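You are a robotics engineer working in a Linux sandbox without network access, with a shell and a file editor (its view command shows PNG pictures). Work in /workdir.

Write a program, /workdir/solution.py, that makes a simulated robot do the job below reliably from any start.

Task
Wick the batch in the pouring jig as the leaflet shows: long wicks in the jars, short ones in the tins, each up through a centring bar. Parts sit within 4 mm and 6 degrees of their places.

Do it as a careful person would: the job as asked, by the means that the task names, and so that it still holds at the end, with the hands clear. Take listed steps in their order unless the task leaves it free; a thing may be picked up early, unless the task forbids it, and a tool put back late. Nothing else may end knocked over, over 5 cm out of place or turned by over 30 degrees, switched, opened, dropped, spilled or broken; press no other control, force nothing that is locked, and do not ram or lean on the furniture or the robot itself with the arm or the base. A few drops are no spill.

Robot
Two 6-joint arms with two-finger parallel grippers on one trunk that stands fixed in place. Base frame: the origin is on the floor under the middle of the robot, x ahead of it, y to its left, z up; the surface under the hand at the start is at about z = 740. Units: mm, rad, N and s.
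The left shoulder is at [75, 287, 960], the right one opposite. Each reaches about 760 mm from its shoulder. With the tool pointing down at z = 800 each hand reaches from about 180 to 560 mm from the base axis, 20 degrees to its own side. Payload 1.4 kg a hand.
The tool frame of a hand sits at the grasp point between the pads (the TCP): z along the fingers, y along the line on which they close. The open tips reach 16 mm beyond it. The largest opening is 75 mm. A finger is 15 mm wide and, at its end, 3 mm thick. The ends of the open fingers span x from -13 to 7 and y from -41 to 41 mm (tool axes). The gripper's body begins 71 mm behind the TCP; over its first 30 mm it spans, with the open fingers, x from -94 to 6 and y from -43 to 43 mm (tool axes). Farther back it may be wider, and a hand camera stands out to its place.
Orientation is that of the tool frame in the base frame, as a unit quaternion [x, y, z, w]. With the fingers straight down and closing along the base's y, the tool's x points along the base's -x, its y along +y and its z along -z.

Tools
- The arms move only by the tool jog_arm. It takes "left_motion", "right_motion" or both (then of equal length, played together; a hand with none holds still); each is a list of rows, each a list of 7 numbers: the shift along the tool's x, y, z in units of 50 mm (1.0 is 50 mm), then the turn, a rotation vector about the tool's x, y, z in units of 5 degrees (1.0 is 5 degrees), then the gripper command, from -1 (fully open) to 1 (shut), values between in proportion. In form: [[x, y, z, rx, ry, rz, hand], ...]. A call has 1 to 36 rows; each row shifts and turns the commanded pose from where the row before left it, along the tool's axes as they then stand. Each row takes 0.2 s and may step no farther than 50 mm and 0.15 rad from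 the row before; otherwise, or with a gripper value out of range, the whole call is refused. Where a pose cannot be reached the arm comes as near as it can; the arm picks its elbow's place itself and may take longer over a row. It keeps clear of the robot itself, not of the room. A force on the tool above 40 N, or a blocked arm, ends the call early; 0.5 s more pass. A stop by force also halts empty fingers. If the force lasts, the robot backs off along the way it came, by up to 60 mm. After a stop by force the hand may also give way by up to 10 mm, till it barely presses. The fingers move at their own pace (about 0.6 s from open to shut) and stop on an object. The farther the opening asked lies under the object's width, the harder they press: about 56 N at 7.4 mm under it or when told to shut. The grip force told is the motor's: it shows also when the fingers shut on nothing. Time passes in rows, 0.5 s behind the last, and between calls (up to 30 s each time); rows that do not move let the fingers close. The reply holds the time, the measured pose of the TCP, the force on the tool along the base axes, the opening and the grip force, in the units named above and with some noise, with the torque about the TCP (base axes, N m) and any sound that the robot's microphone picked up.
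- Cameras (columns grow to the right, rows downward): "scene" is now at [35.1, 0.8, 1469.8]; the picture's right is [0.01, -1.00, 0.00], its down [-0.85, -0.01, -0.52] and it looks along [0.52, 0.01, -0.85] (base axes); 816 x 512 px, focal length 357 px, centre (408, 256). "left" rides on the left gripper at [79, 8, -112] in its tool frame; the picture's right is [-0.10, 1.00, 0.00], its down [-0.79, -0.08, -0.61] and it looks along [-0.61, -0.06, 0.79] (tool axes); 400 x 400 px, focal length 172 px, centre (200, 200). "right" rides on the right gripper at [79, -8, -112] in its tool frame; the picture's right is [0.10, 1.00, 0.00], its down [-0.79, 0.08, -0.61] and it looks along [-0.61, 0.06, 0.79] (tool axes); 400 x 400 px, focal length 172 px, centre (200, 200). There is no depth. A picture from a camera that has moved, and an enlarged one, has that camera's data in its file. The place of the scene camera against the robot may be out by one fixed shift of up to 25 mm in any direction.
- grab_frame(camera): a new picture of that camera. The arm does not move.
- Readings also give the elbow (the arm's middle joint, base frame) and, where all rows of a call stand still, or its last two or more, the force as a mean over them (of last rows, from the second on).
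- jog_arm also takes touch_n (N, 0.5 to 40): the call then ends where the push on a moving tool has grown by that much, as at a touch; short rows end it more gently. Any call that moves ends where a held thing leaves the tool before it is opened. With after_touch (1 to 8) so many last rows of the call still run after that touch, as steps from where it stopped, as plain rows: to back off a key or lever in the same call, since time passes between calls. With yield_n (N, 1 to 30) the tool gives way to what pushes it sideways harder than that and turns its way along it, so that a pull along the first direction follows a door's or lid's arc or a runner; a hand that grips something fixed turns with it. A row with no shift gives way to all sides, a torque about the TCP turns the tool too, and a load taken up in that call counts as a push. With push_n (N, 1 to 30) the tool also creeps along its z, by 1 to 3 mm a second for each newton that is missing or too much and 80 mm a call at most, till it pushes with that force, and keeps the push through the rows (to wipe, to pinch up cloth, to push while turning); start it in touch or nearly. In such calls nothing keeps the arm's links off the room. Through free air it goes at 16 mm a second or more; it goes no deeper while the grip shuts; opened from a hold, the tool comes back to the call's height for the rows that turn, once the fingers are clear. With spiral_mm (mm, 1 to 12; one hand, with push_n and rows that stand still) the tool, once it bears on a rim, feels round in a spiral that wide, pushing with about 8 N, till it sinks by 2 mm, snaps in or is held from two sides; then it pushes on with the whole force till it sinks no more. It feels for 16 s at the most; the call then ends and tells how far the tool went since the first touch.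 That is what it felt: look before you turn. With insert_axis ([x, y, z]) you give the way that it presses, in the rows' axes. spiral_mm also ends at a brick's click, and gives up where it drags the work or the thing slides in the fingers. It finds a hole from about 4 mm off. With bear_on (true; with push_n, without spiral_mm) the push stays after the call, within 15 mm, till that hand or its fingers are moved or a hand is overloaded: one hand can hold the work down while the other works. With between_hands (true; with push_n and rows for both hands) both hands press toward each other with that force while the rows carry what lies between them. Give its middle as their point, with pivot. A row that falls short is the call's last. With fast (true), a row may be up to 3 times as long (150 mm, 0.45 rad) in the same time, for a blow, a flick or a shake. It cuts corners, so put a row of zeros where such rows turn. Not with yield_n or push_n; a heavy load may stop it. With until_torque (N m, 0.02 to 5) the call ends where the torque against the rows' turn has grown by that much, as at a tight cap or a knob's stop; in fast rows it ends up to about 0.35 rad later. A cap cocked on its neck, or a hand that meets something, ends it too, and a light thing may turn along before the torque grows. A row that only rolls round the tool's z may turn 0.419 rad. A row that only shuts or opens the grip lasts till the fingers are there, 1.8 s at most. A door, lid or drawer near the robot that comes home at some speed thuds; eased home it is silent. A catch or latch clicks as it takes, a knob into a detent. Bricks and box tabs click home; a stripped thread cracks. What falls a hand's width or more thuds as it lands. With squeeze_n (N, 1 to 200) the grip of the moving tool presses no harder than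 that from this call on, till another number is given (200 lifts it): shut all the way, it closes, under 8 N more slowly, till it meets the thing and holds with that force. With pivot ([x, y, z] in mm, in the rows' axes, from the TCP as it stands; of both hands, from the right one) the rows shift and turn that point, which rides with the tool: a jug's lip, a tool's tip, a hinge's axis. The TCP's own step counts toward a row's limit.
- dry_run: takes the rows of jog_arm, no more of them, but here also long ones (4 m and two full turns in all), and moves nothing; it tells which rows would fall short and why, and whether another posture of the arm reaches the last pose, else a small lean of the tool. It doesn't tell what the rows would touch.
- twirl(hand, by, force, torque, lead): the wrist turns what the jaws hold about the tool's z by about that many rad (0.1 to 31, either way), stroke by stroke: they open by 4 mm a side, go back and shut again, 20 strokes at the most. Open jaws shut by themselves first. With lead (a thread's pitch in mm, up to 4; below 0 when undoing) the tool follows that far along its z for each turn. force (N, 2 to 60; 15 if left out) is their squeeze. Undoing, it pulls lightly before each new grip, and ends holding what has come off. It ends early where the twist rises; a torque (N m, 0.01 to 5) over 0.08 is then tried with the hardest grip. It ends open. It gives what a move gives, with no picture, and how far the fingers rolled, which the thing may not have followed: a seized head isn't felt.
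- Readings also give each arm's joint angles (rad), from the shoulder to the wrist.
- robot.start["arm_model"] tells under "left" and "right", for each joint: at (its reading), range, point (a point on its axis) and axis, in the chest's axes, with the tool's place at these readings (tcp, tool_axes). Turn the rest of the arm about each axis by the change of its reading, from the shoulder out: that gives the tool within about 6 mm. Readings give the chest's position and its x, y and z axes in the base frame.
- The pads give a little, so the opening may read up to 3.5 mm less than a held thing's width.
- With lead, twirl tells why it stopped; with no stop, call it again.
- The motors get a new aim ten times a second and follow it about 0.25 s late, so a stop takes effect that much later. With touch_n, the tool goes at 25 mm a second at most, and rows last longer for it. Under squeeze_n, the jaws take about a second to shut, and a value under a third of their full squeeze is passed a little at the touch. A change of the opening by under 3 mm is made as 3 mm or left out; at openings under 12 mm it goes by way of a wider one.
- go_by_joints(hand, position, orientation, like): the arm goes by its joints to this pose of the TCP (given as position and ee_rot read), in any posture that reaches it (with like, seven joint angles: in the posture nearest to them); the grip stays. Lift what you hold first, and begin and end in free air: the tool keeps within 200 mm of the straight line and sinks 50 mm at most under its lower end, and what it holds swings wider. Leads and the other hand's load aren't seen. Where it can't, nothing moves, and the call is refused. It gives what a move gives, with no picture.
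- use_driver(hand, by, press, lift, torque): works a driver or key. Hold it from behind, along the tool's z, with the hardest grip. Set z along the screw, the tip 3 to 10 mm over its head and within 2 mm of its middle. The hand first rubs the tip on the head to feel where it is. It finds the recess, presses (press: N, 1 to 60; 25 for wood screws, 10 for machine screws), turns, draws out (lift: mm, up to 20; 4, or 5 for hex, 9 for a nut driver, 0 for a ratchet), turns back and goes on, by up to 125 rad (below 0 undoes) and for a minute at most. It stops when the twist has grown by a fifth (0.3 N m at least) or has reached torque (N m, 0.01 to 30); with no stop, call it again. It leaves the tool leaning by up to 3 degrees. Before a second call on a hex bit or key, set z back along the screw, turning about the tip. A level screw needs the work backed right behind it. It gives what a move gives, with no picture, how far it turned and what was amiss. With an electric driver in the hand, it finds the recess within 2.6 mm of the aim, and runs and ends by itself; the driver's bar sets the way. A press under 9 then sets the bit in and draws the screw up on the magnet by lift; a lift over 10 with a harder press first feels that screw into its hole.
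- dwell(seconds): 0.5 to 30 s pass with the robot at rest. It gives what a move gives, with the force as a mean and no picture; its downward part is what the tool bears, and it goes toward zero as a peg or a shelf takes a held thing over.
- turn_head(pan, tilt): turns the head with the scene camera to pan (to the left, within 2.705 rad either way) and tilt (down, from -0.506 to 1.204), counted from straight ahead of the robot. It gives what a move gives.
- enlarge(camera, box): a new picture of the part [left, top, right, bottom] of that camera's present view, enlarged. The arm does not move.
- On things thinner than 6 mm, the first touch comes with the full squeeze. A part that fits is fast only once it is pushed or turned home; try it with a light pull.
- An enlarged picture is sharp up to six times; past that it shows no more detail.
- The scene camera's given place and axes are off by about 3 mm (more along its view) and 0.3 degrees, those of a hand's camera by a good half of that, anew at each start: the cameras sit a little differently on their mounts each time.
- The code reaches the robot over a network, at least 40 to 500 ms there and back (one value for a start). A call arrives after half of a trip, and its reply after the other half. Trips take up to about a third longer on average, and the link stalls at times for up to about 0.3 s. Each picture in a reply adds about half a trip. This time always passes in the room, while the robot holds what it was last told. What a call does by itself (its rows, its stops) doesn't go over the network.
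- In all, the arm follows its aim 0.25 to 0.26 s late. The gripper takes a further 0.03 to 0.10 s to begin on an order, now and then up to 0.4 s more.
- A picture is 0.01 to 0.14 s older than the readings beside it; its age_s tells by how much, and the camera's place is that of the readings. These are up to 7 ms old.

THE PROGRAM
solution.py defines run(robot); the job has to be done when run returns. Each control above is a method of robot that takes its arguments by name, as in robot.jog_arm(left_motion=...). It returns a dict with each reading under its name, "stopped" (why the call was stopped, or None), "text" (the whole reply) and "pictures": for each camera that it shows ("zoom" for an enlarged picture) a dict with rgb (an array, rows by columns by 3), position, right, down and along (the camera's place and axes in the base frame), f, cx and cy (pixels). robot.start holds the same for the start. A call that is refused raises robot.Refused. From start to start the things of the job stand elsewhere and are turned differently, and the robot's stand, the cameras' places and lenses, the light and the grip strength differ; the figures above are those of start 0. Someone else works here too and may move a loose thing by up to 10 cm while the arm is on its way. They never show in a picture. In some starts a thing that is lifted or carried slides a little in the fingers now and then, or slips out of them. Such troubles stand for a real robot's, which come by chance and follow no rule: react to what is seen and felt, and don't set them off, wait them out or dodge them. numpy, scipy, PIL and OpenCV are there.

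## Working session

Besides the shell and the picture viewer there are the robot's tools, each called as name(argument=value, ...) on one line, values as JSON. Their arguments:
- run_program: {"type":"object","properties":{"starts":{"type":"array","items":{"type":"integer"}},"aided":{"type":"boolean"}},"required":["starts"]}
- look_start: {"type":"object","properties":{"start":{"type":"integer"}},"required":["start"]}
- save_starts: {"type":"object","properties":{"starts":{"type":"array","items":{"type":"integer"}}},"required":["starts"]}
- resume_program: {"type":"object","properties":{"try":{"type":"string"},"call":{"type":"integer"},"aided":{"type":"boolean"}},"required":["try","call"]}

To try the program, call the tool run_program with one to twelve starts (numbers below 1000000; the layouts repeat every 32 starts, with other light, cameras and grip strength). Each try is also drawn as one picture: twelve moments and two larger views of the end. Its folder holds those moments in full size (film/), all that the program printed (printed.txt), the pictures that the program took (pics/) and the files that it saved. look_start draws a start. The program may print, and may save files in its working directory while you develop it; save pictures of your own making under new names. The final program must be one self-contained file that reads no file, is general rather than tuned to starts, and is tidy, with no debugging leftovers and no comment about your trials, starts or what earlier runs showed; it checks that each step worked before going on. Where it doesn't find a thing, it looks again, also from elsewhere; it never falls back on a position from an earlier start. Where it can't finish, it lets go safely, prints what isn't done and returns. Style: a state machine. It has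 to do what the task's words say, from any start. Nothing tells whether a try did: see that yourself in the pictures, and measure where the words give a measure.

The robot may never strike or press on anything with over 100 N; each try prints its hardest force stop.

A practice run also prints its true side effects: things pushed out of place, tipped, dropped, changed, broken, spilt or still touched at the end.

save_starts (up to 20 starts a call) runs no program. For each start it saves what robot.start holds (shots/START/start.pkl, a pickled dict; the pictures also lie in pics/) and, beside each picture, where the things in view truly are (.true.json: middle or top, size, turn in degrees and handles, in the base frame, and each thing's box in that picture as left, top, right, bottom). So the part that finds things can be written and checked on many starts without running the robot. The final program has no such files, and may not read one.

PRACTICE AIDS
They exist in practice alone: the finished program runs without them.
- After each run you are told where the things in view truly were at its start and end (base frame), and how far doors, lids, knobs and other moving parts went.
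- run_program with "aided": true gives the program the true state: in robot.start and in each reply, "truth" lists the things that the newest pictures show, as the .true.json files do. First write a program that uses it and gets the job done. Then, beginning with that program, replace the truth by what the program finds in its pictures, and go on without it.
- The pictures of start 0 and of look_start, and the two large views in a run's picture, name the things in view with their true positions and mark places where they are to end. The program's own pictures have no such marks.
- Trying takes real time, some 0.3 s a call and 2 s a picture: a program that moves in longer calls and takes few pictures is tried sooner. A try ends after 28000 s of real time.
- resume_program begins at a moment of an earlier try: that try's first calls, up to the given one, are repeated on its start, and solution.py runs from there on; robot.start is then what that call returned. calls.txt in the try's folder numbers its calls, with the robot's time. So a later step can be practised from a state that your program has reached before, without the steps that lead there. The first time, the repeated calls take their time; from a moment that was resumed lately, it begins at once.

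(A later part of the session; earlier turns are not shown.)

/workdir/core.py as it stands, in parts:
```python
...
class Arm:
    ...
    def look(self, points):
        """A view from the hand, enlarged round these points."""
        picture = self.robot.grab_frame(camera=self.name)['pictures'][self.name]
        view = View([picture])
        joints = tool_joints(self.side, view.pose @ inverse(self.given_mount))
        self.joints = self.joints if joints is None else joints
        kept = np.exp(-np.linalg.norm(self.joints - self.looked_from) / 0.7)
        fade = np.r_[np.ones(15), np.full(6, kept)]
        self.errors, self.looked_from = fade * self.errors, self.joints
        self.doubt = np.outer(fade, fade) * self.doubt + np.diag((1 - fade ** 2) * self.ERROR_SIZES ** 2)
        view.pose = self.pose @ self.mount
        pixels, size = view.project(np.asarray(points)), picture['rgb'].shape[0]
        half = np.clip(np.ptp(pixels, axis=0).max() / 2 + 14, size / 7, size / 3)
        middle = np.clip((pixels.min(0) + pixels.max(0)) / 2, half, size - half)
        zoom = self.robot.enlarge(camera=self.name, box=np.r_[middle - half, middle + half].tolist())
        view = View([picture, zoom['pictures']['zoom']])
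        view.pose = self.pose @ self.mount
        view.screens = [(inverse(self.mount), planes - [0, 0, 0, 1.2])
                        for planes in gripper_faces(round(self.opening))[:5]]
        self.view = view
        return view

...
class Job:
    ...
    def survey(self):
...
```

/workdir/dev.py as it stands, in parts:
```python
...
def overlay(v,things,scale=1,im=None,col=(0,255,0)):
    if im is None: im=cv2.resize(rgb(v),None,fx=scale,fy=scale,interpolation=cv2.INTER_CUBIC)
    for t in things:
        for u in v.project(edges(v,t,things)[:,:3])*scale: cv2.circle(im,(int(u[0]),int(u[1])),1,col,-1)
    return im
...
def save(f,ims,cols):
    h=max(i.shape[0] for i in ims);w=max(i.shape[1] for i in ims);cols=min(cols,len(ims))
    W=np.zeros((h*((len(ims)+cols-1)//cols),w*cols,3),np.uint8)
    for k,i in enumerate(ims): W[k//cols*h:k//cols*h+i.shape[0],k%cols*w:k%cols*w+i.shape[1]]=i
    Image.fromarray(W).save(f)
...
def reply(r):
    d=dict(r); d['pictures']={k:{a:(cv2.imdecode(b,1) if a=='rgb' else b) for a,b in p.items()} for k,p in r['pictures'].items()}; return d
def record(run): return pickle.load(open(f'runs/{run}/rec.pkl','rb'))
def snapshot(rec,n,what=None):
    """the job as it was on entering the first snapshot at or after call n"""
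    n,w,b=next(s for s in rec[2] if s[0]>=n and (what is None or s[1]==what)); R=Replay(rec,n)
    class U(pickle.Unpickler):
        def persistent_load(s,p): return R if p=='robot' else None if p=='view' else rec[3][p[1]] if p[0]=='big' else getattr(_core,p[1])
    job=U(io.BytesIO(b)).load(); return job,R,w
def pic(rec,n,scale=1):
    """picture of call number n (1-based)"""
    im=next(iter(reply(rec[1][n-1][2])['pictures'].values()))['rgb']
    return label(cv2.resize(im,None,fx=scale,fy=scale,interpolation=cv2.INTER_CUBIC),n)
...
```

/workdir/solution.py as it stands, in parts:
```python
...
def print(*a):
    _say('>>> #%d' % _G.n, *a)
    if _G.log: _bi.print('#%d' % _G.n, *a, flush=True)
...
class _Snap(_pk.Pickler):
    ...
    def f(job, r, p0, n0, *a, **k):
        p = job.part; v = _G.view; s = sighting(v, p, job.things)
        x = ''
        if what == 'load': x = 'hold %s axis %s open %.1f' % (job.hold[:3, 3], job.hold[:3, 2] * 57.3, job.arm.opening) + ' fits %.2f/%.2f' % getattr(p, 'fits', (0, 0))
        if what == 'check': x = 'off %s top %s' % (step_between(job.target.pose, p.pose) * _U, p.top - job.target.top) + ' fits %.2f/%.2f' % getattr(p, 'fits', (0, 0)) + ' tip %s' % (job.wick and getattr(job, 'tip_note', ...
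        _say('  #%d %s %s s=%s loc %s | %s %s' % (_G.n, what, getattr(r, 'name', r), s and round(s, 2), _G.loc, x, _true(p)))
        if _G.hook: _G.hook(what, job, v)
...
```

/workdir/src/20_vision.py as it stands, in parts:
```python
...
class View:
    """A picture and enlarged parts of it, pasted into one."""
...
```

View /workdir/runs/015_start12/film.png

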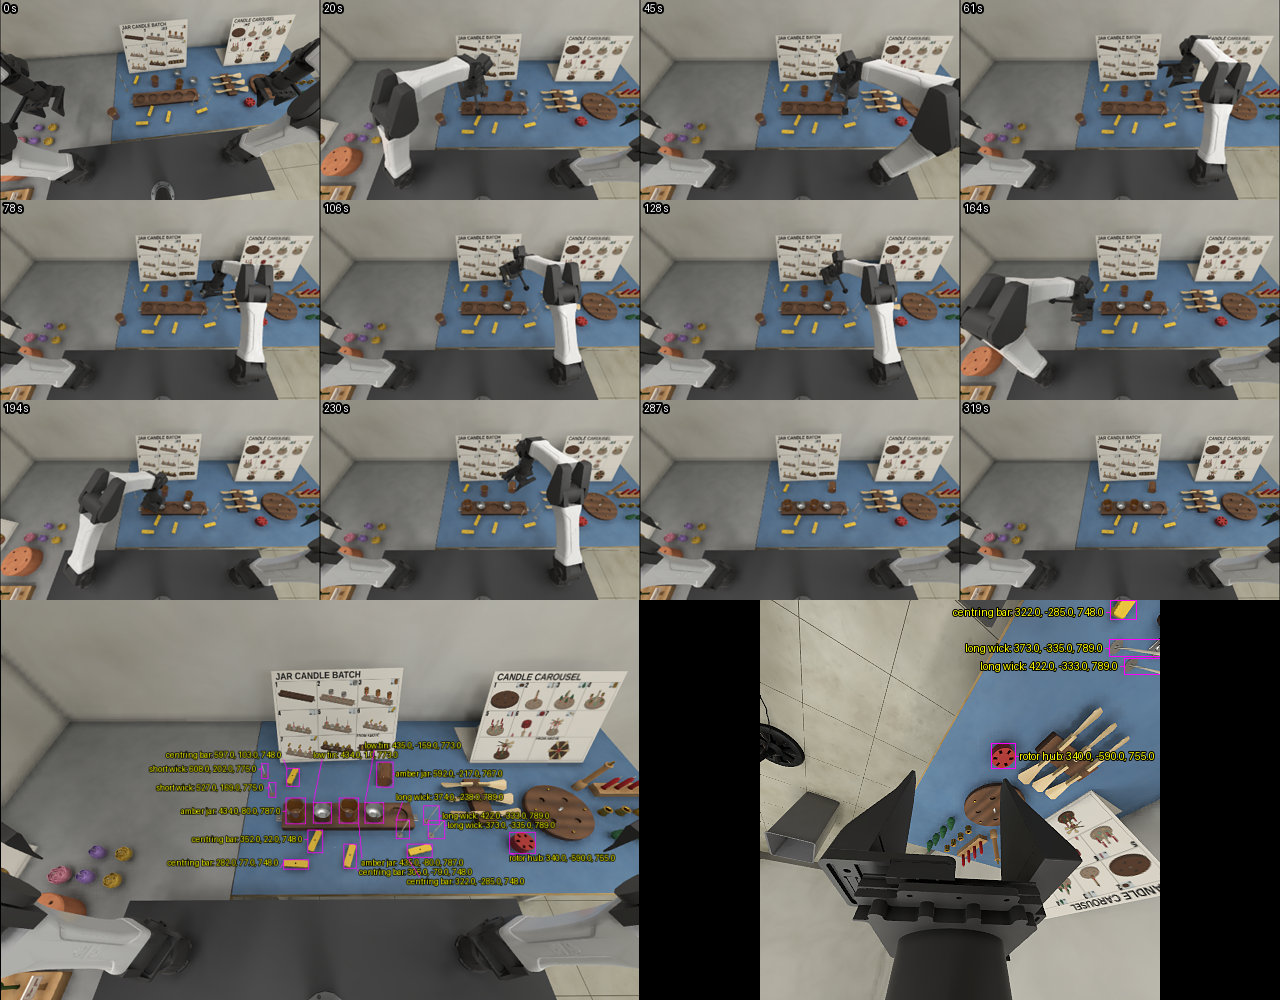

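```bash
cd /workdir; cut -c1-215 runs/015_start12/log.txt | grep -B16 -A6 STOPPED; grep -h "fits" runs/015_start12/log.txt | cut -c1-200 | head -30; cat > t22.py <<'EOF'
# survey views of runs with the found things
from dev import *
ims=[]
for a in sys.argv[1:]:
    run,n=a.split(':'); rec=record(run)
    job,R,_=snapshot(rec,int(n),'survey')
    while R.log[R.n][0]!='enlarge' or R.log[R.n][1]['camera']!='scene':
        if R.log[R.n][0]=='grab_frame' and R.log[R.n][1]['camera']=='scene': job.head_view=View([reply(R.log[R.n][2])['pictures']['scene']])
        R.n+=1
    if job.head_view is None: job.head_view=View([reply(next(l[2] for l in R.log if l[0]=='grab_frame'))['pictures']['scene']])
    job.park=lambda arm: None
    views=[]; f=job.look_from_head; job.look_from_head=lambda *a: views.append(f(*a)) or views[-1]
    job.survey(); v=views[0]
    print(a,collections.Counter(t.kind for t in job.loose), 'table tone',np.median(v.tone.reshape(-1,3),0))
    im=overlay(v,job.things); ims.append(cv2.resize(im,None,fx=1500/im.shape[1],fy=1500/im.shape[1],interpolation=cv2.INTER_AREA))
save('v/m.png',ims,1)
EOF
python t22.py 015_start48:0
```

```text
  #109 settle True n=0 from [-0.2 -0.2 -0.9] to [-0.2 -0.2 -0.9  0.1  0.2  0.2]
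  #112 part True s=0.89 loc [ 1.3 -0.7  0.2 -0.1 -0.  -0.1] |  true-est [0.1 0.1 0. ] tilt 0/0.0
  #115 settle True n=3 from [ 0.7  0.1 -2.1] to [ 0.6  0.1  0.2  0.  -0.2 -0.6]
  #119 load True s=0.89 loc [ 0.3 -0.2 -0.7  0.  -0.  -0. ] | hold [-1.4 -0.  54.4] axis [ -0.   -0.1 -57.3] open 53.5 fits 0.89/0.87 true-est [-0.5  0.1  1. ] tilt 0/0.3
  #122 load True s=0.88 loc [-0.7  1.1  0.2  0.1 -0.1  0.3] | hold [-1.4 -0.3 54.4] axis [ -0.1   0.2 -57.3] open 53.5 fits 0.88/0.87 true-est [ 0.2 -0.2  0.4] tilt 1/1.0
  #125 load True s=0.89 loc [-0.7  0.4 -0.   0.   0.   0.1] | hold [-1.4  0.1 54.4] axis [ -0.1  -0.2 -57.3] open 53.5 fits 0.89/0.88 true-est [ 0.1 -0.1  0.1] tilt 1/0.3
  #129 settle True n=4 from [-3.3  1.2 -0.6] to [-0.1  0.1 -0.4 -0.1 -0.3 -0.3]
  #130 glide [-0.3  0.9  1.7 -0.1 -0.2 -0.2] F [-0.8  0.9  2.4]
  #134 check True s=0.97 loc [-0.7 -1.3 -0.2 -0.1  0.1 -0.3] | off [-0.2  0.3  0.7  0.2 -0.4 -0. ] top [-0.8  0.1  0.7] fits 0.97/0.94 tip None true-est [-0.5 -0.2 -0.2] tilt 0/0.5
#134 t=199 CHOOSE jar at [ 501.7 -184.1] -> 4 right tilt 0 az -60/-60 open 74 gap 16/14
  #138 part True s=0.93 loc [ 0.6 -0.7  0.5  0.1  0.1  0. ] |  true-est [-0.2 -0.1 -0. ] tilt 0/0.0
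  #141 part True s=0.92 loc [ 0.1 -0.   0.2  0.1  0.  -0. ] |  true-est [-0.1 -0.2 -0. ] tilt 0/0.0
  #142 settle True n=0 from [-0.4  0.6 -0.4] to [-0.4  0.6 -0.4  0.3  0.2  0. ]
  #145 part True s=0.88 loc [ 0.1 -0.1 -0.4  0.1 -0.1  0. ] |  true-est [ 0.2 -0.3 -0. ] tilt 0/0.0
  #145 settle True n=0 from [ 0.5  1.1 -0.4] to [ 0.5  1.1 -0.4  0.3 -0.   0.1]
  #149 load True s=0.87 loc [ 0.   0.2 -0.6  0.  -0.1  0. ] | hold [-1.4  0.1 50.6] axis [  0.4  -0.  -57.3] open 53.5 fits 0.64/0.87 true-est [ 0.3 -0.   0.2] tilt 0/0.4
>>> #150 STOPPED stopped in row 6 (right hand): the held thing left the tool; the commanded pose is now the measured one
>>> #150 TEXT ['stopped in row 6 (right hand): the held thing left the tool; the commanded pose is now the measured one']
>>> #151 Setback: the jar has left the fingers
#160 SURVEY {'jar': 1, 'bar': 5, 'short wick': 2, 'long wick': 3} [1, 1, 0, 1, 0]
#160 t=234 CHOOSE jar at [545.2 -30.6] -> 2 right tilt 32 az 30/60 open 74 gap 31/14
  #163 part True s=0.95 loc [-0.5 -0.9  0.1 -0.2  0.2 -0.1] |  true-est [0.3 0.6 0. ] tilt 0/0.0
  #166 part True s=0.94 loc [-0.7  0.8 -0.3  0.1  0.1  0.2] |  true-est [0.2 1.  0. ] tilt 0/0.0
  #52 load True s=0.97 loc [-0.2 -0.3 -1.   0.   0.1  0. ] | hold [ 0.1  0.3 28.4] axis [ -0.7   0.1 -57.3] open 53.0 fits 0.97/0.97 true-est [ 0.2 -0.3  0.9] tilt 0/0.9
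  #55 load True s=0.99 loc [ 0.6 -1.  -0.1 -0.1 -0.  -0.3] | hold [ 0.1  0.3 28.4] axis [ -0.7  -0.  -57.3] open 53.0 fits 0.99/0.97 true-est [-0.7  0.   1.3] tilt 1/0.2
  #58 load True s=0.91 loc [ 1.3 -0.5 -0.2  0.1 -0.1 -0.1] | hold [ 0.1  0.2 28.5] axis [ -0.7   0.2 -57.3] open 53.0 fits 0.91/0.87 true-est [-0.8 -0.2  1.3] tilt 1/0.2
  #64 check True s=0.97 loc [-0.1 -0.1 -0.7 -0.1 -0.   0.1] | off [-0.4  0.7  0.9 -0.2 -0.4  0. ] top [-0.7  0.8  0.9] fits 0.97/0.99 tip None true-est [ 0.5  0.2 -0.4] tilt 0/0.5
  #87 load True s=0.96 loc [ 0.4 -1.1 -0.9 -0.2 -0.1 -0.2] | hold [17.1  0.3 24.2] axis [-31.2  -0.3 -48.1] open 53.0 fits 0.96/0.97 true-est [-0.7 -0.9 -0.8] tilt 1/0.8
  #90 load True s=0.95 loc [ 0.9 -1.3 -0.5 -0.1 -0.1 -0.2] | hold [17.4  0.4 24.4] axis [-31.   -0.7 -48.2] open 53.0 fits 0.95/0.95 true-est [-0.1  0.3  0.5] tilt 1/0.7
  #93 load True s=0.98 loc [ 1.2  0.2  0.4  0.   0.  -0. ] | hold [17.4  0.4 24.4] axis [-31.   -0.4 -48.2] open 53.0 fits 0.97/0.97 true-est [-0.1 -0.4  0.2] tilt 0/0.4
  #101 check True s=0.96 loc [-1.9  1.2 -0.6 -0.1 -0.   0.3] | off [-0.6  0.1  0.6  0.4 -0.1 -0. ] top [-0.6 -0.1  0.6] fits 0.96/0.91 tip None true-est [-0.4  1.  -0.1] tilt 0/0.4
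  #119 load True s=0.89 loc [ 0.3 -0.2 -0.7  0.  -0.  -0. ] | hold [-1.4 -0.  54.4] axis [ -0.   -0.1 -57.3] open 53.5 fits 0.89/0.87 true-est [-0.5  0.1  1. ] tilt 0/0.3
  #122 load True s=0.88 loc [-0.7  1.1  0.2  0.1 -0.1  0.3] | hold [-1.4 -0.3 54.4] axis [ -0.1   0.2 -57.3] open 53.5 fits 0.88/0.87 true-est [ 0.2 -0.2  0.4] tilt 1/1.0
  #125 load True s=0.89 loc [-0.7  0.4 -0.   0.   0.   0.1] | hold [-1.4  0.1 54.4] axis [ -0.1  -0.2 -57.3] open 53.5 fits 0.89/0.88 true-est [ 0.1 -0.1  0.1] tilt 1/0.3
  #134 check True s=0.97 loc [-0.7 -1.3 -0.2 -0.1  0.1 -0.3] | off [-0.2  0.3  0.7  0.2 -0.4 -0. ] top [-0.8  0.1  0.7] fits 0.97/0.94 tip None true-est [-0.5 -0.2 -0.2] tilt 0/0.5
  #149 load True s=0.87 loc [ 0.   0.2 -0.6  0.  -0.1  0. ] | hold [-1.4  0.1 50.6] axis [  0.4  -0.  -57.3] open 53.5 fits 0.64/0.87 true-est [ 0.3 -0.   0.2] tilt 0/0.4
  #174 load True s=0.91 loc [-0.6 -0.6 -1.1 -0.2  0.  -0. ] | hold [30.1  0.4 46.3] axis [-31.    0.1 -48.2] open 53.0 fits 0.91/0.91 true-est [-0.5  0.7 -0.1] tilt 1/1.7
  #177 load True s=0.92 loc [-0.1  1.6 -0.1  0.1 -0.   0.1] | hold [30.1  0.3 46.4] axis [-30.9   0.  -48.2] open 53.0 fits 0.92/0.87 true-est [-0.2 -0.3  1.2] tilt 1/0.7
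  #180 load True s=0.88 loc [ 1.4 -1.3  0.9 -0.2  0.  -0.3] | hold [30.1  0.  46.3] axis [-31.    0.2 -48.2] open 53.0 fits 0.89/0.88 true-est [-0.1 -0.2  0.3] tilt 1/0.7
  #188 check True s=0.87 loc [-0.  -0.1 -0.5  0.2 -0.1  0. ] | off [-0.1  0.1  0.5  0.1 -0.3 -0. ] top [-0.4 -0.   0.5] fits 0.87/0.87 tip None true-est [ 0.2 -0.  -0. ] tilt 0/0.3
015_start48:0 Counter() table tone [4.89 4.91 4.88]
```

View /workdir/v/m.png

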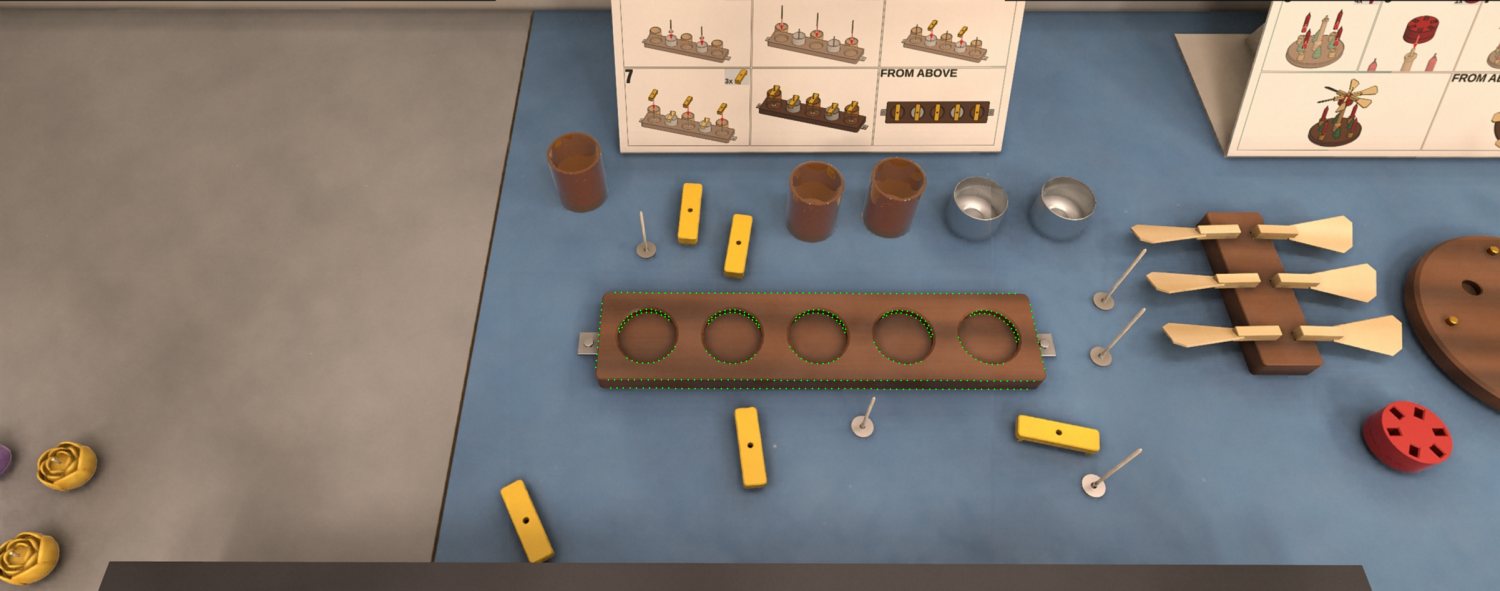

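```bash
cd /workdir; cut -c1-215 runs/015_start13/log.txt | sed -n '10,28p;/#2[5-9][0-9] t=/,/#427/p' | head -110
```

```text
#36 t=60 CHOOSE tin at [ 287.8 -281.6] -> 3 right tilt 0 az 0/135 open 74 gap 16/6
  #39 part True s=0.89 loc [ 4.8 -0.8  2.7  0.4 -0.6 -0.2] |  true-est [0.6 0.8 0. ] tilt 0/0.0
  #42 part False s=0.0 loc [ 2.2  0.4 -0.7  0.4 -0.1 -0.2] |  true-est [ 18.1 -56.3   0. ] tilt 0/0.0
>>> #42 Setback: the tin or a thing near it is not where it was
#49 SURVEY {'tin': 2, 'jar': 4, 'bar': 5, 'long wick': 3, 'short wick': 2} [0, 0, 0, 0, 0]
#49 t=74 CHOOSE tin at [ 310.9 -344.6] -> 3 right tilt 0 az 75/135 open 74 gap 17/6
  #52 part True s=0.85 loc [-1.2  3.2 -2.1  0.9 -0.5 -0.4] |  true-est [0.4 0.3 0. ] tilt 0/0.0
  #55 part True s=0.85 loc [ 0.7  0.6  0.3  0.2 -0.2 -0.1] |  true-est [0.8 2.3 0. ] tilt 0/0.0
  #56 settle True n=0 from [-0.1 -0.8 -0.4] to [-0.1 -0.8 -0.4 -0.1 -0.  -0.2]
  #59 part False s=0.89 loc [ 2.9  0.7 -0.2 -0.3  0.1  0.4] |  true-est [-1.2 -0.   0. ] tilt 0/0.0
>>> #59 Setback: the tin is not between the fingers
#67 SURVEY {'tin': 2, 'jar': 3, 'bar': 5, 'long wick': 3, 'short wick': 2} [0, 0, 0, 0, 0]
#67 t=102 CHOOSE tin at [ 310.9 -344.7] -> 3 right tilt 0 az -15/135 open 74 gap 20/6
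  #70 part True s=0.8 loc [ 0.7 -1.   0.2  0.7 -0.5 -0. ] |  true-est [-0.4  0.9  0. ] tilt 0/0.0
  #73 part True s=0.83 loc [ 1.2 -0.2 -0.   0.3 -0.2  0. ] |  true-est [-0.2  1.   0. ] tilt 0/0.0
  #74 settle True n=0 from [-0.5 -0.3 -0.5] to [-0.5 -0.3 -0.5  0.2 -0.  -0.1]
  #77 part True s=0.96 loc [ 0.9  0.1  0.5  0.1 -0.1  0.2] |  true-est [-0.6  1.3  0. ] tilt 0/0.0
  #77 settle True n=0 from [-1.   0.7  0.5] to [-1.   0.7  0.5  0.1 -0.   0.1]
  #81 load True s=0.78 loc [ 0.2 -0.4 -0.2 -0.   0.   0.1] | hold [-2.2  0.3 30. ] axis [  0.3  -0.  -57.3] open 52.2 fits 0.78/0.91 true-est [-0.2  1.6  0.3] tilt 0/0.5
#266 t=402 CHOOSE short wick at [588.6 177. ] -> 3 left tilt 24 az -15/-15 open 30 gap 32/9
  #269 part True s=1.0 loc [-0.1  0.1 -0.2 -0.1 -0.1  0. ] |  true-est [-0.5 -1.4  0. ] tilt 0/0.0
  #272 part True s=1.0 loc [ 0.1  0.   0.1 -0.1  0.  -0. ] |  true-est [-0.  -1.4  0. ] tilt 0/0.0
  #273 settle True n=0 from [-0.4  0.6 -1.1] to [-0.4  0.6 -1.1  0.   0.2 -0.2]
  #276 part True s=1.0 loc [-0.2  0.1  0.3  0.   0.1  0. ] |  true-est [ 0.3 -1.   0. ] tilt 0/0.0
  #277 settle True n=1 from [1.7 0.5 1.3] to [ 0.8 -1.   0.9 -0.3 -0.2 -0. ]
  #281 load True s=0.95 loc FAILED | hold [22.7  0.2 50.6] axis [-24.4  -0.2 -51.8] open 1.9 fits 0.33/0.95 true-est [ 0.7 -0.  -3.3] tilt 0/1.5
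  #284 load True s=0.95 loc [ 0.4  1.3 -1.6  0.3 -0.1 -0.1] | hold [22.7  0.2 50.6] axis [-24.5  -0.3 -51.8] open 1.9 fits 0.95/1.00 true-est [ 0.5 -0.1 -2.4] tilt 2/0.5
  #287 load True s=0.95 loc [ 0.3  0.3  0.6  0.  -0.1  0. ] | hold [22.7  0.2 50.6] axis [-24.5  -0.3 -51.8] open 1.9 fits 0.95/1.00 true-est [ 1.2 -0.8 -2. ] tilt 2/0.2
  #289 settle True n=2 from [ 0.9 -0.2  1.8] to [ 0.2 -0.1 -0.5 -0.2  0.1  0.2]
  #290 glide [ 0.9 -0.8  0.1  0.  -0.1 -0.1] F [ 0.8 -0.9  0.5]
  #292 load True s=0.5 loc [-0.  -0.2 -0.2 -0.   0.   0.1] | hold [22.9  0.2 50.5] axis [-24.7  -0.3 -51.7] open 1.9 fits 0.76/0.76 true-est [ 1.3 -0.9 -2.6] tilt 2/0.1
  #296 settle True n=4 from [ 0.7 -1.1  4.9] to [-0.   0.2 -0.2  0.6  0.4  0. ]
  #297 glide [ 1.1 -0.8  6.5 -0.1 -0.3 -0.2] F [ 2.6 -1.5  1.6]
>>> #297 Trying again: the short wick did not come down into its place
  #300 load True s=0.95 loc [-0.2  0.3 -0.7  0.1  0.   0. ] | hold [22.8  0.2 50.5] axis [-24.6  -0.3 -51.7] open 1.9 fits 0.95/0.95 true-est [ 0.6 -0.9 -1.9] tilt 2/0.6
  #303 load True s=0.98 loc [-0.1 -0.1 -0.7  0.  -0.  -0.1] | hold [22.7  0.2 50.5] axis [-24.5  -0.3 -51.8] open 1.9 fits 0.98/1.00 true-est [ 1.  -1.1 -1.9] tilt 2/0.6
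  #306 load True s=0.95 loc [-0.1 -0.2  0.8 -0.1 -0.  -0. ] | hold [22.8  0.2 50.5] axis [-24.5  -0.3 -51.8] open 1.9 fits 0.95/1.00 true-est [ 0.3 -1.  -2.1] tilt 2/0.3
  #307 settle True n=1 from [ 0.8 -1.2  2.9] to [-0.5  0.  -0.9 -0.   0.2  0.1]
  #308 glide [-0.7 -0.4 -0.4  0.2  0.2 -0. ] F [0.1 0.7 0.3]
  #310 load True s=0.57 loc [ 0.1  0.1  0.   0.1 -0.1  0. ] | hold [23.1  0.1 50.4] axis [-24.8  -0.2 -51.7] open 1.9 fits 0.84/0.84 true-est [ 1.3 -0.4 -2.5] tilt 1/0.3
  #311 settle True n=1 from [-0.5 -0.6  4.8] to [ 0.1  0.6 -1.3  0.4  0.5  0.4]
  #312 glide [1.5 0.7 4.3 0.  0.  0.2] F [ 1.1 -2.1  5. ]
  #316 check True s=0.88 loc [-1.  -1.2 -1.1 -0.   0.1 -0.2] | off [ 1.9 -0.6  0.   0.3  0.1  0.2] top [ 2.  -0.9 -0. ] fits 0.93/0.93 tip None true-est [-1.  -0.3  0.3] tilt 0/0.3
#316 t=462 CHOOSE long wick at [ 356.2 -189.1] -> 4 right tilt 0 az -60/-75 open 30 gap 31/9
  #320 part True s=0.94 loc [-0.1 -0.2  0.6 -0.  -0.2 -0.1] |  true-est [-0.7 -0.4  0. ] tilt 0/0.0
  #323 part True s=1.0 loc [-0.4  1.   0.3  0.1 -0.1  0.2] |  true-est [-0.7 -0.3  0. ] tilt 0/0.0
  #324 settle True n=0 from [ 0.6 -0.2  0.5] to [ 0.6 -0.2  0.5  0.1 -0.2 -0. ]
  #327 part True s=1.0 loc [ 0.1  0.3  0.2 -0.  -0.1  0.1] |  true-est [-0.6 -0.4  0. ] tilt 0/0.0
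  #327 settle True n=0 from [-0.4  0.1 -1.5] to [-0.4  0.1 -1.5 -0.1  0.3  0.1]
  #331 load True s=1.0 loc [ 0.3 -0.3 -0.3 -0.1  0.  -0.1] | hold [ 0.1  0.3 86.5] axis [ -0.3  -0.2 -57.3] open 1.6 fits 1.00/1.00 true-est [-0.8  0.7  1.9] tilt 0/0.3
  #334 load True s=1.0 loc [ 0.2 -0.8 -0.3 -0.3 -0.1 -0.1] | hold [ 0.2  0.3 86.5] axis [ -0.3  -0.2 -57.3] open 1.6 fits 1.00/1.00 true-est [-0.6  0.5  2.7] tilt 0/0.5
  #337 load True s=1.0 loc [-0.3 -0.4 -0.2 -0.1  0.1  0. ] | hold [ 0.1  0.4 86.5] axis [ -0.3  -0.2 -57.3] open 1.6 fits 1.00/1.00 true-est [-0.9  0.7  2.5] tilt 0/0.3
  #338 settle True n=1 from [1.  0.  3.8] to [ 0.3  0.5 -0.2 -0.3  0.5 -0.2]
  #339 glide [ 0.7  1.2  0.6  0.  -0.   0.3] F [-0.3 -1.1  1. ]
  #341 load True s=0.97 loc [ 0.3 -0.6  0.2 -0.1  0.  -0.1] | hold [ 0.1  0.4 86.5] axis [ -0.3  -0.2 -57.3] open 1.6 fits 0.97/0.97 true-est [-0.7  0.4  2.6] tilt 0/0.1
  #342 settle True n=1 from [0.8 1.5 5.7] to [ 0.6 -0.4  0.1 -0.2  0.4  0.2]
  #343 glide [ 1.5  0.3  1.6  0.1 -0.3 -0.2] F [2.4 1.1 0.1]
  #347 check True s=0.91 loc [-0.9  1.1 -0.9  0.1  0.1  0.2] | off [ 0.3  1.3 -0.   1.9  1.   0.2] top [ 2.1 -1.9 -0.1] fits 0.96/0.96 tip None true-est [-1.2  2.3  0.3] tilt 0/2.1
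#347 t=510 CHOOSE long wick at [ 281.4 -191.7] -> 0 left tilt 24 az -60/0 open 30 gap 35/9
  #351 part True s=1.0 loc [-1.3  0.8 -2.5  0.3 -0.   0. ] |  true-est [0.4 0.2 0. ] tilt 0/0.0
  #354 part True s=1.0 loc [-0.1  0.4 -0.4  0.1 -0.1  0. ] |  true-est [0.5 0.2 0. ] tilt 0/0.0
  #355 settle True n=0 from [-0.4 -0.1 -2. ] to [-0.4 -0.1 -2.   0.2  0.2 -0. ]
  #358 part True s=0.97 loc [ 0.   0.1 -1.   0.2  0.1 -0. ] |  true-est [0.4 0.3 0. ] tilt 0/0.0
  #360 settle True n=2 from [-0.4  0.1 -1.8] to [-0.3  0.6  0.7  0.2  0.   0.2]
  #364 load True s=1.0 loc [-0.4  0.2 -0.6  0.2  0.2 -0. ] | hold [38.   0.  80.3] axis [-24.8  -0.1 -51.6] open 1.6 fits 1.00/1.00 true-est [-0.8  1.  -1.5] tilt 0/1.5
  #367 load True s=1.0 loc [ 0.4 -1.2  1.4 -0.4 -0.2 -0.3] | hold [38.1  0.1 80.3] axis [-24.9  -0.1 -51.6] open 1.6 fits 1.00/1.00 true-est [-3.1  0.   1.1] tilt 2/1.2
  #370 load True s=1.0 loc [ 0.7  1.5  0.7 -0.  -0.2  0.3] | hold [38.   0.1 80.3] axis [-24.8  -0.1 -51.6] open 1.6 fits 1.00/1.00 true-est [-2.4  0.5  1.6] tilt 1/0.2
  #370 settle True n=0 from [0.3 1.6 0.9] to [0.3 1.6 0.9 0.1 0.1 0.4]
  #371 glide [-1.9  0.2 -2.   0.2  0.4 -0.3] F [-0.1  1.   1.4]
  #373 load True s=None loc [ 0.5  0.9  0.8 -0.  -0.2  0. ] | hold [35.3 -0.2 81.4] axis [-23.1   0.1 -52.4] open 1.6 fits 1.00/1.00 true-est [-3.7  0.7  1.1] tilt 1/1.5
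  #376 settle True n=3 from [2.  0.3 3.2] to [-0.1 -0.1  0.1 -0.2  0.3  0.3]
  #377 glide [ 2.1 -0.3  4.   0.  -0.2 -0.4] F [0.5 0.  4. ]
  #381 check False s=0.91 loc [-0.2 -0.1 -0.3 -0.1 -0.  -0. ] | off [ 0.1 -0.9  0.  -5.  -0.4  0. ] top [-0.6  7.6 -0.4] fits 0.58/0.91 tip None true-est [15.3  1.6 -0.5] tilt 24/5.0
  #384 check False s=0.8 loc [ 0.4 -1.2  0.2  0.4 -0.5 -0. ] | off [-0.3  2.5  0.   7.5  5.4  0. ] top [  8.9 -10.2  -1.3] fits 0.17/0.80 tip None true-est [10.7  8.9 -0.1] tilt 24/9.2
  #387 check False s=0.0 loc [ 0.7  0.2  0.2 -0.1 -0.   0.3] | off [ 1.3  0.9 -0.  -0.6  0.4 -0. ] top [ 2.   1.9 -0. ] fits 0.33/0.45 tip None true-est [13.3  3.6 -0.7] tilt 24/0.7
  #390 check False s=0.91 loc [ 0.2 -1.2  0.2 -0.2 -0.4 -0.2] | off [0.4 0.5 0.  1.3 0.5 0. ] top [ 1.2 -1.8 -0. ] fits 0.91/0.88 tip None true-est [14.2  5.6 -0.7] tilt 24/1.4
>>> #390 Setback: the long wick does not show at its place
#397 SURVEY {'bar': 5, 'long wick': 1} [1, 2, 1, 2, 2]
#397 t=585 CHOOSE long wick at [ 439.2 -230.3] -> 2 right tilt 24 az 30/60 open 30 gap 24/9
  #400 part True s=1.0 loc [ 0.3 -0.1  1.5  0.  -0.1 -0.2] |  true-est [-0.3  0.1  0. ] tilt 0/0.0
  #403 part True s=1.0 loc [ 0.1  0.3  0.4 -0.   0.2  0.2] |  true-est [-0.6  0.7  0. ] tilt 0/0.0
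  #404 settle True n=0 from [ 0.9 -0.5 -0.3] to [ 0.9 -0.5 -0.3 -0.2  0.1 -0.2]
  #407 part True s=1.0 loc [0.  0.5 1.1 0.  0.1 0.2] |  true-est [-0.7  1.2  0. ] tilt 0/0.0
  #407 settle True n=0 from [ 0.7  0.4 -0.3] to [ 0.7  0.4 -0.3 -0.3  0.1  0.3]
  #411 load True s=1.0 loc [ 0.2  0.1 -0.4 -0.1  0.3  0.1] | hold [34.3  0.4 80.7] axis [-22.   -0.2 -52.9] open 1.6 fits 1.00/1.00 true-est [-0.3  1.   0.3] tilt 0/1.0
  #414 load True s=1.0 loc [ 1.  -0.7 -2.  -0.5  0.1  0. ] | hold [34.4  0.4 80.7] axis [-22.   -0.2 -52.9] open 1.6 fits 1.00/1.00 true-est [-0.7 -0.6  2.5] tilt 2/0.6
  #417 load True s=0.94 loc [ 0.2 -0.6 -1.2 -0.2  0.1 -0. ] | hold [34.4  0.4 80.7] axis [-22.   -0.2 -52.9] open 1.6 fits 0.94/0.96 true-est [-1.3 -0.8  2.4] tilt 2/0.8
  #417 settle True n=0 from [-0.1 -1.8 -1.2] to [-0.1 -1.8 -1.2 -0.6  0.5 -0.2]
  #418 glide [-0.8  0.2 -2.1 -0.1  0.3 -0.5] F [-0.9 -1.3  0.6]
  #420 load True s=None loc [ 0.4 -0.4  0.1 -0.2  0.   0.2] | hold [36.1  0.3 79.9] axis [-23.1  -0.2 -52.4] open 1.6 fits 1.00/1.00 true-est [-0.6  0.4  2.7] tilt 1/1.3
  #422 settle True n=2 from [-1.1 -1.4  3.6] to [-0.1  0.6  0.1  0.  -0.1  0.4]
  #423 glide [-1.9 -0.1 -0.2 -0.2  0.3  0.3] F [-2.5 -2.8  1.4]
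  #427 check True s=1.0 loc [-0.3  0.3 -0.9 -0.2  0.1 -0. ] | off [-0.7  0.6  0.  -0.1  0.1  0.2] top [-0.5  0.8 -0. ] fits 1.00/1.00 tip None true-est [-0.4 -0.7  0.3] tilt 0/0.2
```

```bash
cd /workdir; cat > t23.py <<'EOF'
from dev import *
rec=record(sys.argv[1]); a,b=int(sys.argv[2]),int(sys.argv[3]); ims=[]
for n in range(a,b+1):
    nm,kw,r=rec[1][n-1]
    if isinstance(r,str): print(n,nm,r); continue
    side='left' if 'left' in str(kw)[:30] else 'right'
    s=''
    if 'left_position' in r: s='t=%.1f pos %s open %.1f gf %.0f F %s'%(r['t'],r[side+'_position'],r[side+'_opening'],r[side+'_gripper_force'],r[side+'_force'])
    rows=kw.get(side+'_motion'); 
    print(n,nm,len(rows) if rows else '',s,r.get('stopped') or '')
    if r.get('truth') and len(sys.argv)>4 and nm=='enlarge': print('     ',[(t['centre'],t['tilt']) for t in r['truth'] if t['name']==sys.argv[4]])
    if nm=='enlarge': ims.append(cv2.resize(pic(rec,n),(400,400),interpolation=cv2.INTER_AREA))
if ims: save('v/m.png',ims,4)
EOF
python t23.py 015_start12 142 152 "amber jar"; python t23.py 015_start13 274 284 "short wick";  python t23.py 015_start12 142 150 >/dev/null; cp v/m.png v/a.png; python t23.py 015_start13 274 281 > /dev/null; python -c "
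from dev import *
save('v/m.png',[np.array(Image.open(f)) for f in ('v/a.png','v/m.png')],2)"; grep -h "load" runs/015_*/log.txt | awk '{for(i=1;i<=NF;i++) if($i=="fits"){split($(i+1),a,"/"); if(a[2]>a[1]+0.15&&a[2]>0.6) print}}' | cut -c1-220
```

```text
142 jog_arm 4 t=216.1 pos [506.6, -174.4, 833.6] open 73.9 gf 0 F [0.5, 0.6, 1.8] 
143 jog_arm 8 t=218.4 pos [507.3, -174.2, 796.8] open 73.9 gf 0 F [-0.1, 0.3, 1.2] 
144 grab_frame   
145 enlarge   
      [([434.0, 80.0, 787.0], 0), ([552.0, -24.0, 774.0], 0), ([508.0, -177.0, 774.0], 0)]
146 jog_arm 2 t=221.3 pos [505.7, -175.1, 793.0] open 53.5 gf 22 F [-2.6, -1.1, 1.2] 
147 jog_arm 6 t=223.2 pos [505.1, -175.6, 814.8] open 53.5 gf 22 F [-0.3, 0.3, -2.6] 
148 grab_frame   
149 enlarge   
      [([434.0, 80.0, 787.0], 0), ([552.0, -24.0, 774.0], 0), ([507.0, -178.0, 795.0], 0)]
150 jog_arm 15 t=226.2 pos [504.0, -176.7, 872.3] open 30.8 gf 0 F [-4.2, -0.8, -0.9] stopped in row 6 (right hand): the held thing left the tool; the commanded pose is now the measured one
151 jog_arm 2 t=227.8 pos [504.1, -176.4, 872.4] open 74.6 gf 0 F [-0.2, -0.1, 0.0] 
152 jog_arm 3 t=229.1 pos [502.9, -176.6, 898.0] open 74.6 gf 0 F [-0.8, 0.6, -2.3] 
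274 jog_arm 8 t=413.5 pos [598.9, 187.2, 804.8] open 29.4 gf 0 F [0.5, -0.3, 1.8] 
275 grab_frame   
276 enlarge   
      [([435.0, 150.0, 793.0], 0), ([597.0, 188.0, 775.0], 0)]
277 jog_arm 3 t=415.6 pos [598.1, 185.5, 804.4] open 29.4 gf 0 F [0.3, 0.6, 0.2] 
278 jog_arm 2 t=418.2 pos [595.5, 186.4, 801.6] open 1.9 gf 8 F [-0.2, -0.1, -0.1] 
279 jog_arm 6 t=420.1 pos [597.1, 185.8, 825.4] open 1.9 gf 7 F [-0.4, 0.5, -1.6] 
280 grab_frame   
281 enlarge   
      [([435.0, 150.0, 793.0], 0), ([598.0, 188.0, 798.0], 0)]
282 jog_arm 17 t=425.2 pos [434.5, -14.3, 873.4] open 1.9 gf 8 F [2.7, -3.0, 0.8] 
283 grab_frame   
284 enlarge   
      [([435.0, 150.0, 793.0], 0), ([438.0, -10.0, 845.0], 2)]
  #149 load True s=0.87 loc [ 0.   0.2 -0.6  0.  -0.1  0. ] | hold [-1.4  0.1 50.6] axis [  0.4  -0.  -57.3] open 53.5 fits 0.64/0.87 true-est [ 0.3 -0.   0.2] tilt 0/0.4
  #144 load True s=0.95 loc [ 0.1  0.2 -1.3  0.  -0.   0. ] | hold [ 0.7  0.2 50.9] axis [ -0.   -0.3 -57.3] open 52.8 fits 0.58/0.95 true-est [ 0.3 -0.3 -0.5] tilt 1/0.9
  #219 load True s=0.85 loc [ 0.6  0.9 -1.2  0.4 -0.1  0.2] | hold [19.8 -0.3 47.2] axis [-23.5  -0.1 -52.3] open 53.4 fits 0.62/0.85 true-est [-0.7  1.1  0.6] tilt 1/1.1
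  #281 load True s=0.95 loc FAILED | hold [22.7  0.2 50.6] axis [-24.4  -0.2 -51.8] open 1.9 fits 0.33/0.95 true-est [ 0.7 -0.  -3.3] tilt 0/1.5
  #52 load True s=0.91 loc [ 0.1 -0.  -0.9  0.  -0.   0. ] | hold [ 1.9 -0.  25.7] axis [  0.1   0.1 -57.3] open 52.5 fits 0.64/0.91 true-est [-0.9  0.5  0.4] tilt 1/0.7
  #111 load True s=0.85 loc [ 0.2 -0.4 -0.4  0.   0.  -0. ] | hold [ 1.8  0.2 52.3] axis [ -0.6  -0.4 -57.3] open 53.2 fits 0.61/0.85 true-est [-0.5 -0.5 -0.7] tilt 1/0.7
  #141 load True s=0.88 loc [-0.3  0.5 -0.5  0.1 -0.   0. ] | hold [-1.1 -0.1 53.2] axis [ -0.    0.2 -57.3] open 53.5 fits 0.72/0.88 true-est [-0.3  0.1 -0.2] tilt 1/0.4
  #509 load True s=1.0 loc [-0.3 -0.2  0.5 -0.   0.1  0. ] | hold [ 2.   0.1 15.3] axis [ -2.9  -0.3 -57.2] open 19.6 fits 0.80/1.00 true-est [ 0.1  0.  -0.5] tilt 0/2.8 yaw -0.2
  #491 load True s=0.92 loc [ 1.3 -0.8 -0.1 -0.  -0.4 -0.2] | hold [ 2.3 -0.1 16.1] axis [ -2.8  -0.2 -57.2] open 19.5 fits 0.69/0.92 true-est [ 0.7  0.8 -0.3] tilt 0/2.7 yaw 0.4
  #48 load True s=0.95 loc [-0.7 -0.1 -0.4 -0.1  0.   0.1] | hold [21.4  0.2 23.8] axis [-31.4  -0.1 -47.9] open 52.8 fits 0.43/0.95 true-est [ 1.4  1.3 -1.5] tilt 0/0.8
  #257 load True s=0.8 loc [ 0.2  1.  -0.9 -0.  -0.2  0.1] | hold [28.4 -0.2 52.7] axis [-26.3   0.2 -50.9] open 1.7 fits 0.33/0.80 true-est [1.  0.6 2.5] tilt 1/4.6
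  #260 load True s=1.0 loc [-0.2  1.1 -2.8  0.4 -0.1  0.1] | hold [29.4 -0.1 47.5] axis [-30.4   0.1 -48.6] open 1.7 fits 0.68/1.00 true-est [-0.1 -0.4 -1.4] tilt 5/4.1
  #275 load True s=0.98 loc [ 1.3  1.2 -1.1  0.2 -0.1  0.2] | hold [28.8 -0.2 51.1] axis [-27.5   0.1 -50.2] open 1.7 fits 0.81/0.98 true-est [-0.1 -0.4  2.1] tilt 0/4.1
  #281 load True s=1.0 loc [ 0.1  0.2  0.   0.   0.  -0. ] | hold [29.9  0.  46.2] axis [-31.3  -0.1 -48. ] open 1.7 fits 0.73/1.00 true-est [ 0.5 -1.5 -2.3] tilt 4/4.4
  #519 load True s=0.98 loc [ 0.4  0.4  0.7  0.  -0.1  0. ] | hold [ 1.2 -0.2 14.6] axis [ -9.6   0.1 -56.5] open 19.5 fits 0.81/0.98 true-est [0.4 1.4 0.2] tilt 0/2.4 yaw 0.2
  #611 load True s=1.0 loc [ 1.1  0.9 -1.2  0.5 -0.2 -0.1] | hold [11.   0.2 17.4] axis [-48.6  -0.4 -30.4] open 69.3 fits 0.53/1.00 true-est [-0.5  0.6  1.5] tilt 1/13.1 yaw -1.5
  #624 load True s=0.86 loc [ 0.4  0.3 -0.5  0.3  0.1  0.3] | hold [ 9.1  0.1 20.6] axis [-40.9  -0.3 -40.2] open 69.3 fits 0.55/0.86 true-est [-2.   0.1 -1.4] tilt 14/13.1 yaw -2.2
  #56 load True s=0.96 loc [ 0.3  0.2 -0.2  0.  -0.  -0.1] | hold [ 0.9  0.4 25.3] axis [ -1.4  -0.1 -57.3] open 52.8 fits 0.59/0.96 true-est [ 0.3 -0.1 -0.4] tilt 0/0.8
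```

View /workdir/v/m.png

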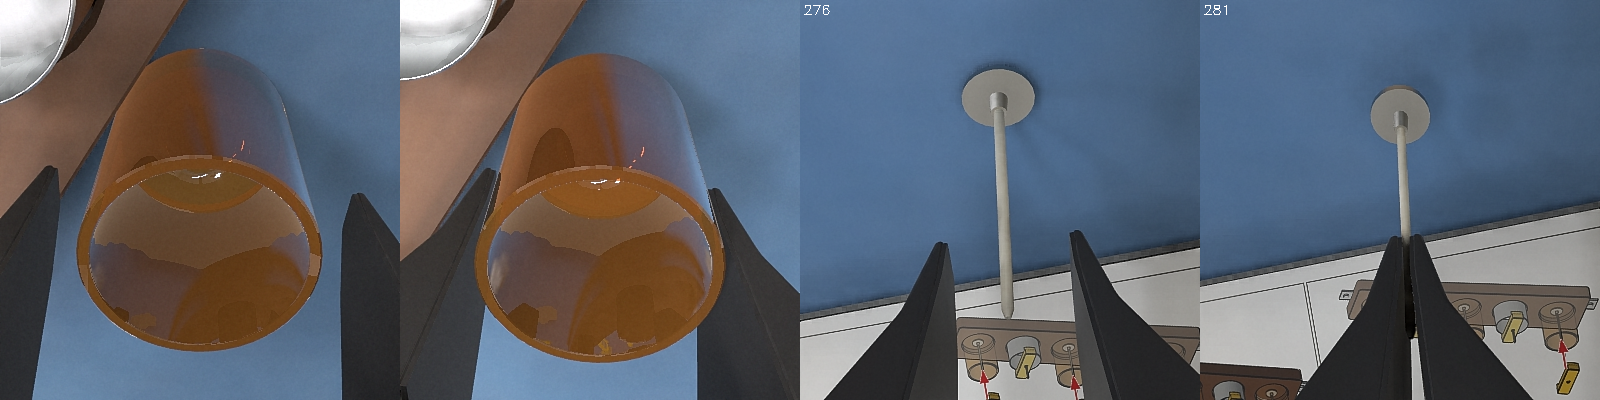

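```bash
cd /workdir; grep -n ">>>\|CHOOSE\|SURVEY" runs/015_start14/log.txt | grep -v TEXT | cut -c1-170 | head -60
```

```text
1:#10 SURVEY {'jar': 3, 'tin': 2, 'bar': 5, 'short wick': 2, 'long wick': 3} [0, 0, 0, 0, 0]
10:#36 t=56 CHOOSE tin at [488.9   5.1] -> 1 left tilt 0 az 75/-105 open 74 gap 13/6
22:#68 t=98 CHOOSE tin at [ 241.3 -169. ] -> 3 right tilt 0 az 45/135 open 65 gap 10/6
34:#96 t=138 CHOOSE jar at [520.7 320.1] -> 0 left tilt 0 az -90/75 open 74 gap 34/22
46:#125 t=185 CHOOSE jar at [ 467.3 -125.7] -> 4 right tilt 0 az 120/120 open 74 gap 18/19
58:#158 t=231 CHOOSE jar at [566.3 110.5] -> 2 left tilt 24 az -15/-45 open 74 gap 43/18
68:>>> #187 Trying again: the jar is not over its place
75:#209 t=294 CHOOSE short wick at [457.4 220.6] -> 1 left tilt 0 az 75/-15 open 30 gap 15/10
90:#245 t=338 CHOOSE short wick at [437.1 288.7] -> 3 left tilt 8 az 0/-135 open 30 gap 20/12
105:#281 t=380 CHOOSE long wick at [ 363.6 -195. ] -> 4 right tilt 0 az 105/60 open 30 gap 33/9
121:#317 t=431 CHOOSE long wick at [ 471.9 -226.3] -> 2 right tilt 0 az 105/-60 open 30 gap 42/9
136:#357 t=479 CHOOSE long wick at [ 307.3 -213.7] -> 0 left tilt 32 az -60/-15 open 30 gap 31/9
151:#398 t=537 CHOOSE bar at [528.4 209.5] -> 1 left tilt 16 az 78/-0 open 40 gap 41/11
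169:#440 t=587 CHOOSE bar at [234.6 288.6] -> 3 left tilt 0 az -81/-0 open 40 gap 9/10
187:#488 t=647 CHOOSE bar at [243.  -68.6] -> 4 right tilt 0 az -31/-0 open 40 gap 7/39
204:>>> #523 Trying again: the bar did not come down into its place
217:#549 t=724 CHOOSE bar at [230.2 134. ] -> 0 left tilt 0 az 72/-0 open 40 gap 6/38
238:>>> #609 Trying again: the bar sits badly
239:#609 t=803 CHOOSE bar at [384.5 219.7] -> 0 left tilt 0 az 1/-0 open 29 gap 6/38
260:>>> #657 Setback: the bar does not show at its place
261:#664 SURVEY {'bar': 1} [2, 3, 2, 3, 3]
262:#664 t=863 CHOOSE bar at [273.8  -3.5] -> 0 left tilt 8 az -163/-0 open 40 gap 3/38
265:>>> #671 Setback: the bar or a thing near it is not where it was
266:#679 SURVEY {'bar': 1} [2, 3, 2, 3, 3]
267:#679 t=894 CHOOSE bar at [267.1  68.2] -> 0 left tilt 0 az 12/-0 open 40 gap 2/38
272:>>> #696 STOPPED stopped in row 3 (left hand): the force on the tool passed its limit at 42 N (the readings are from after the stop); the commanded pose is now the me
275:>>> #696 Setback: the bar is not between the fingers
278:#705 SURVEY {'bar': 1} [2, 3, 2, 3, 3]
279:#705 t=926 CHOOSE bar at [267.   68.2] -> 0 left tilt 0 az 12/-0 open 40 gap 2/38
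286:>>> #713 STOPPED stopped in row 4 (left hand): the force on the tool passed its limit at 40 N (the readings are from after the stop); the commanded pose is now the me
288:>>> #713 Setback: the bar is not between the fingers
291:#722 SURVEY {'bar': 1} [2, 3, 2, 3, 3]
292:#722 t=949 CHOOSE bar at [267.   68.2] -> 0 left tilt 0 az 12/-0 open 40 gap 2/38
304:>>> #736 STOPPED stopped in row 2 (left hand): the force on the tool passed its limit at 41 N (the readings are from after the stop); the commanded pose is now the me
307:>>> #736 Setback: the bar is not between the fingers
310:#745 SURVEY {'bar': 1} [2, 3, 2, 3, 3]
311:#745 t=976 CHOOSE bar at [267.1  68.2] -> 0 left tilt 0 az 12/-0 open 40 gap 2/38
324:>>> #760 STOPPED stopped in row 2 (left hand): the force on the tool passed its limit at 44 N (the readings are from after the stop); the commanded pose is now the me
327:>>> #760 Setback: the bar is not between the fingers
330:#769 SURVEY {'bar': 1} [2, 3, 2, 3, 3]
331:#769 t=1005 CHOOSE bar at [267.   68.2] -> 0 left tilt 0 az 12/-0 open 40 gap 2/38
347:>>> #787 STOPPED stopped in row 3 (left hand): the force on the tool passed its limit at 43 N (the readings are from after the stop); the commanded pose is now the me
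350:>>> #787 Setback: the bar is not between the fingers
353:#796 SURVEY {'bar': 1} [2, 3, 2, 3, 3]
354:#796 t=1038 CHOOSE bar at [267.1  68.2] -> 0 left tilt 0 az 12/-0 open 40 gap 2/38
374:>>> #818 STOPPED stopped in row 2 (left hand): the force on the tool passed its limit at 42 N (the readings are from after the stop); the commanded pose is now the me
377:>>> #818 Setback: the bar is not between the fingers
380:#827 SURVEY {'bar': 1} [2, 3, 2, 3, 3]
381:#827 t=1075 CHOOSE bar at [267.1  68.2] -> 0 left tilt 0 az 12/-0 open 40 gap 2/38
391:>>> #839 STOPPED stopped in row 3 (left hand): the force on the tool passed its limit at 40 N (the readings are from after the stop); the commanded pose is now the me
394:>>> #839 Setback: the bar is not between the fingers
397:#848 SURVEY {'bar': 1} [2, 3, 2, 3, 3]
398:#848 t=1101 CHOOSE bar at [267.1  68.2] -> 0 left tilt 0 az 12/-0 open 40 gap 2/38
410:>>> #862 STOPPED stopped in row 2 (left hand): the force on the tool passed its limit at 41 N (the readings are from after the stop); the commanded pose is now the me
413:>>> #862 Setback: the bar is not between the fingers
416:#871 SURVEY {'bar': 1} [2, 3, 2, 3, 3]
417:#871 t=1129 CHOOSE bar at [267.1  68.2] -> 0 left tilt 0 az 12/-0 open 40 gap 2/38
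429:>>> #885 STOPPED stopped in row 2 (left hand): the force on the tool passed its limit at 42 N (the readings are from after the stop); the commanded pose is now the me
432:>>> #885 Setback: the bar is not between the fingers
435:#894 SURVEY {'bar': 1} [2, 3, 2, 3, 3]
```

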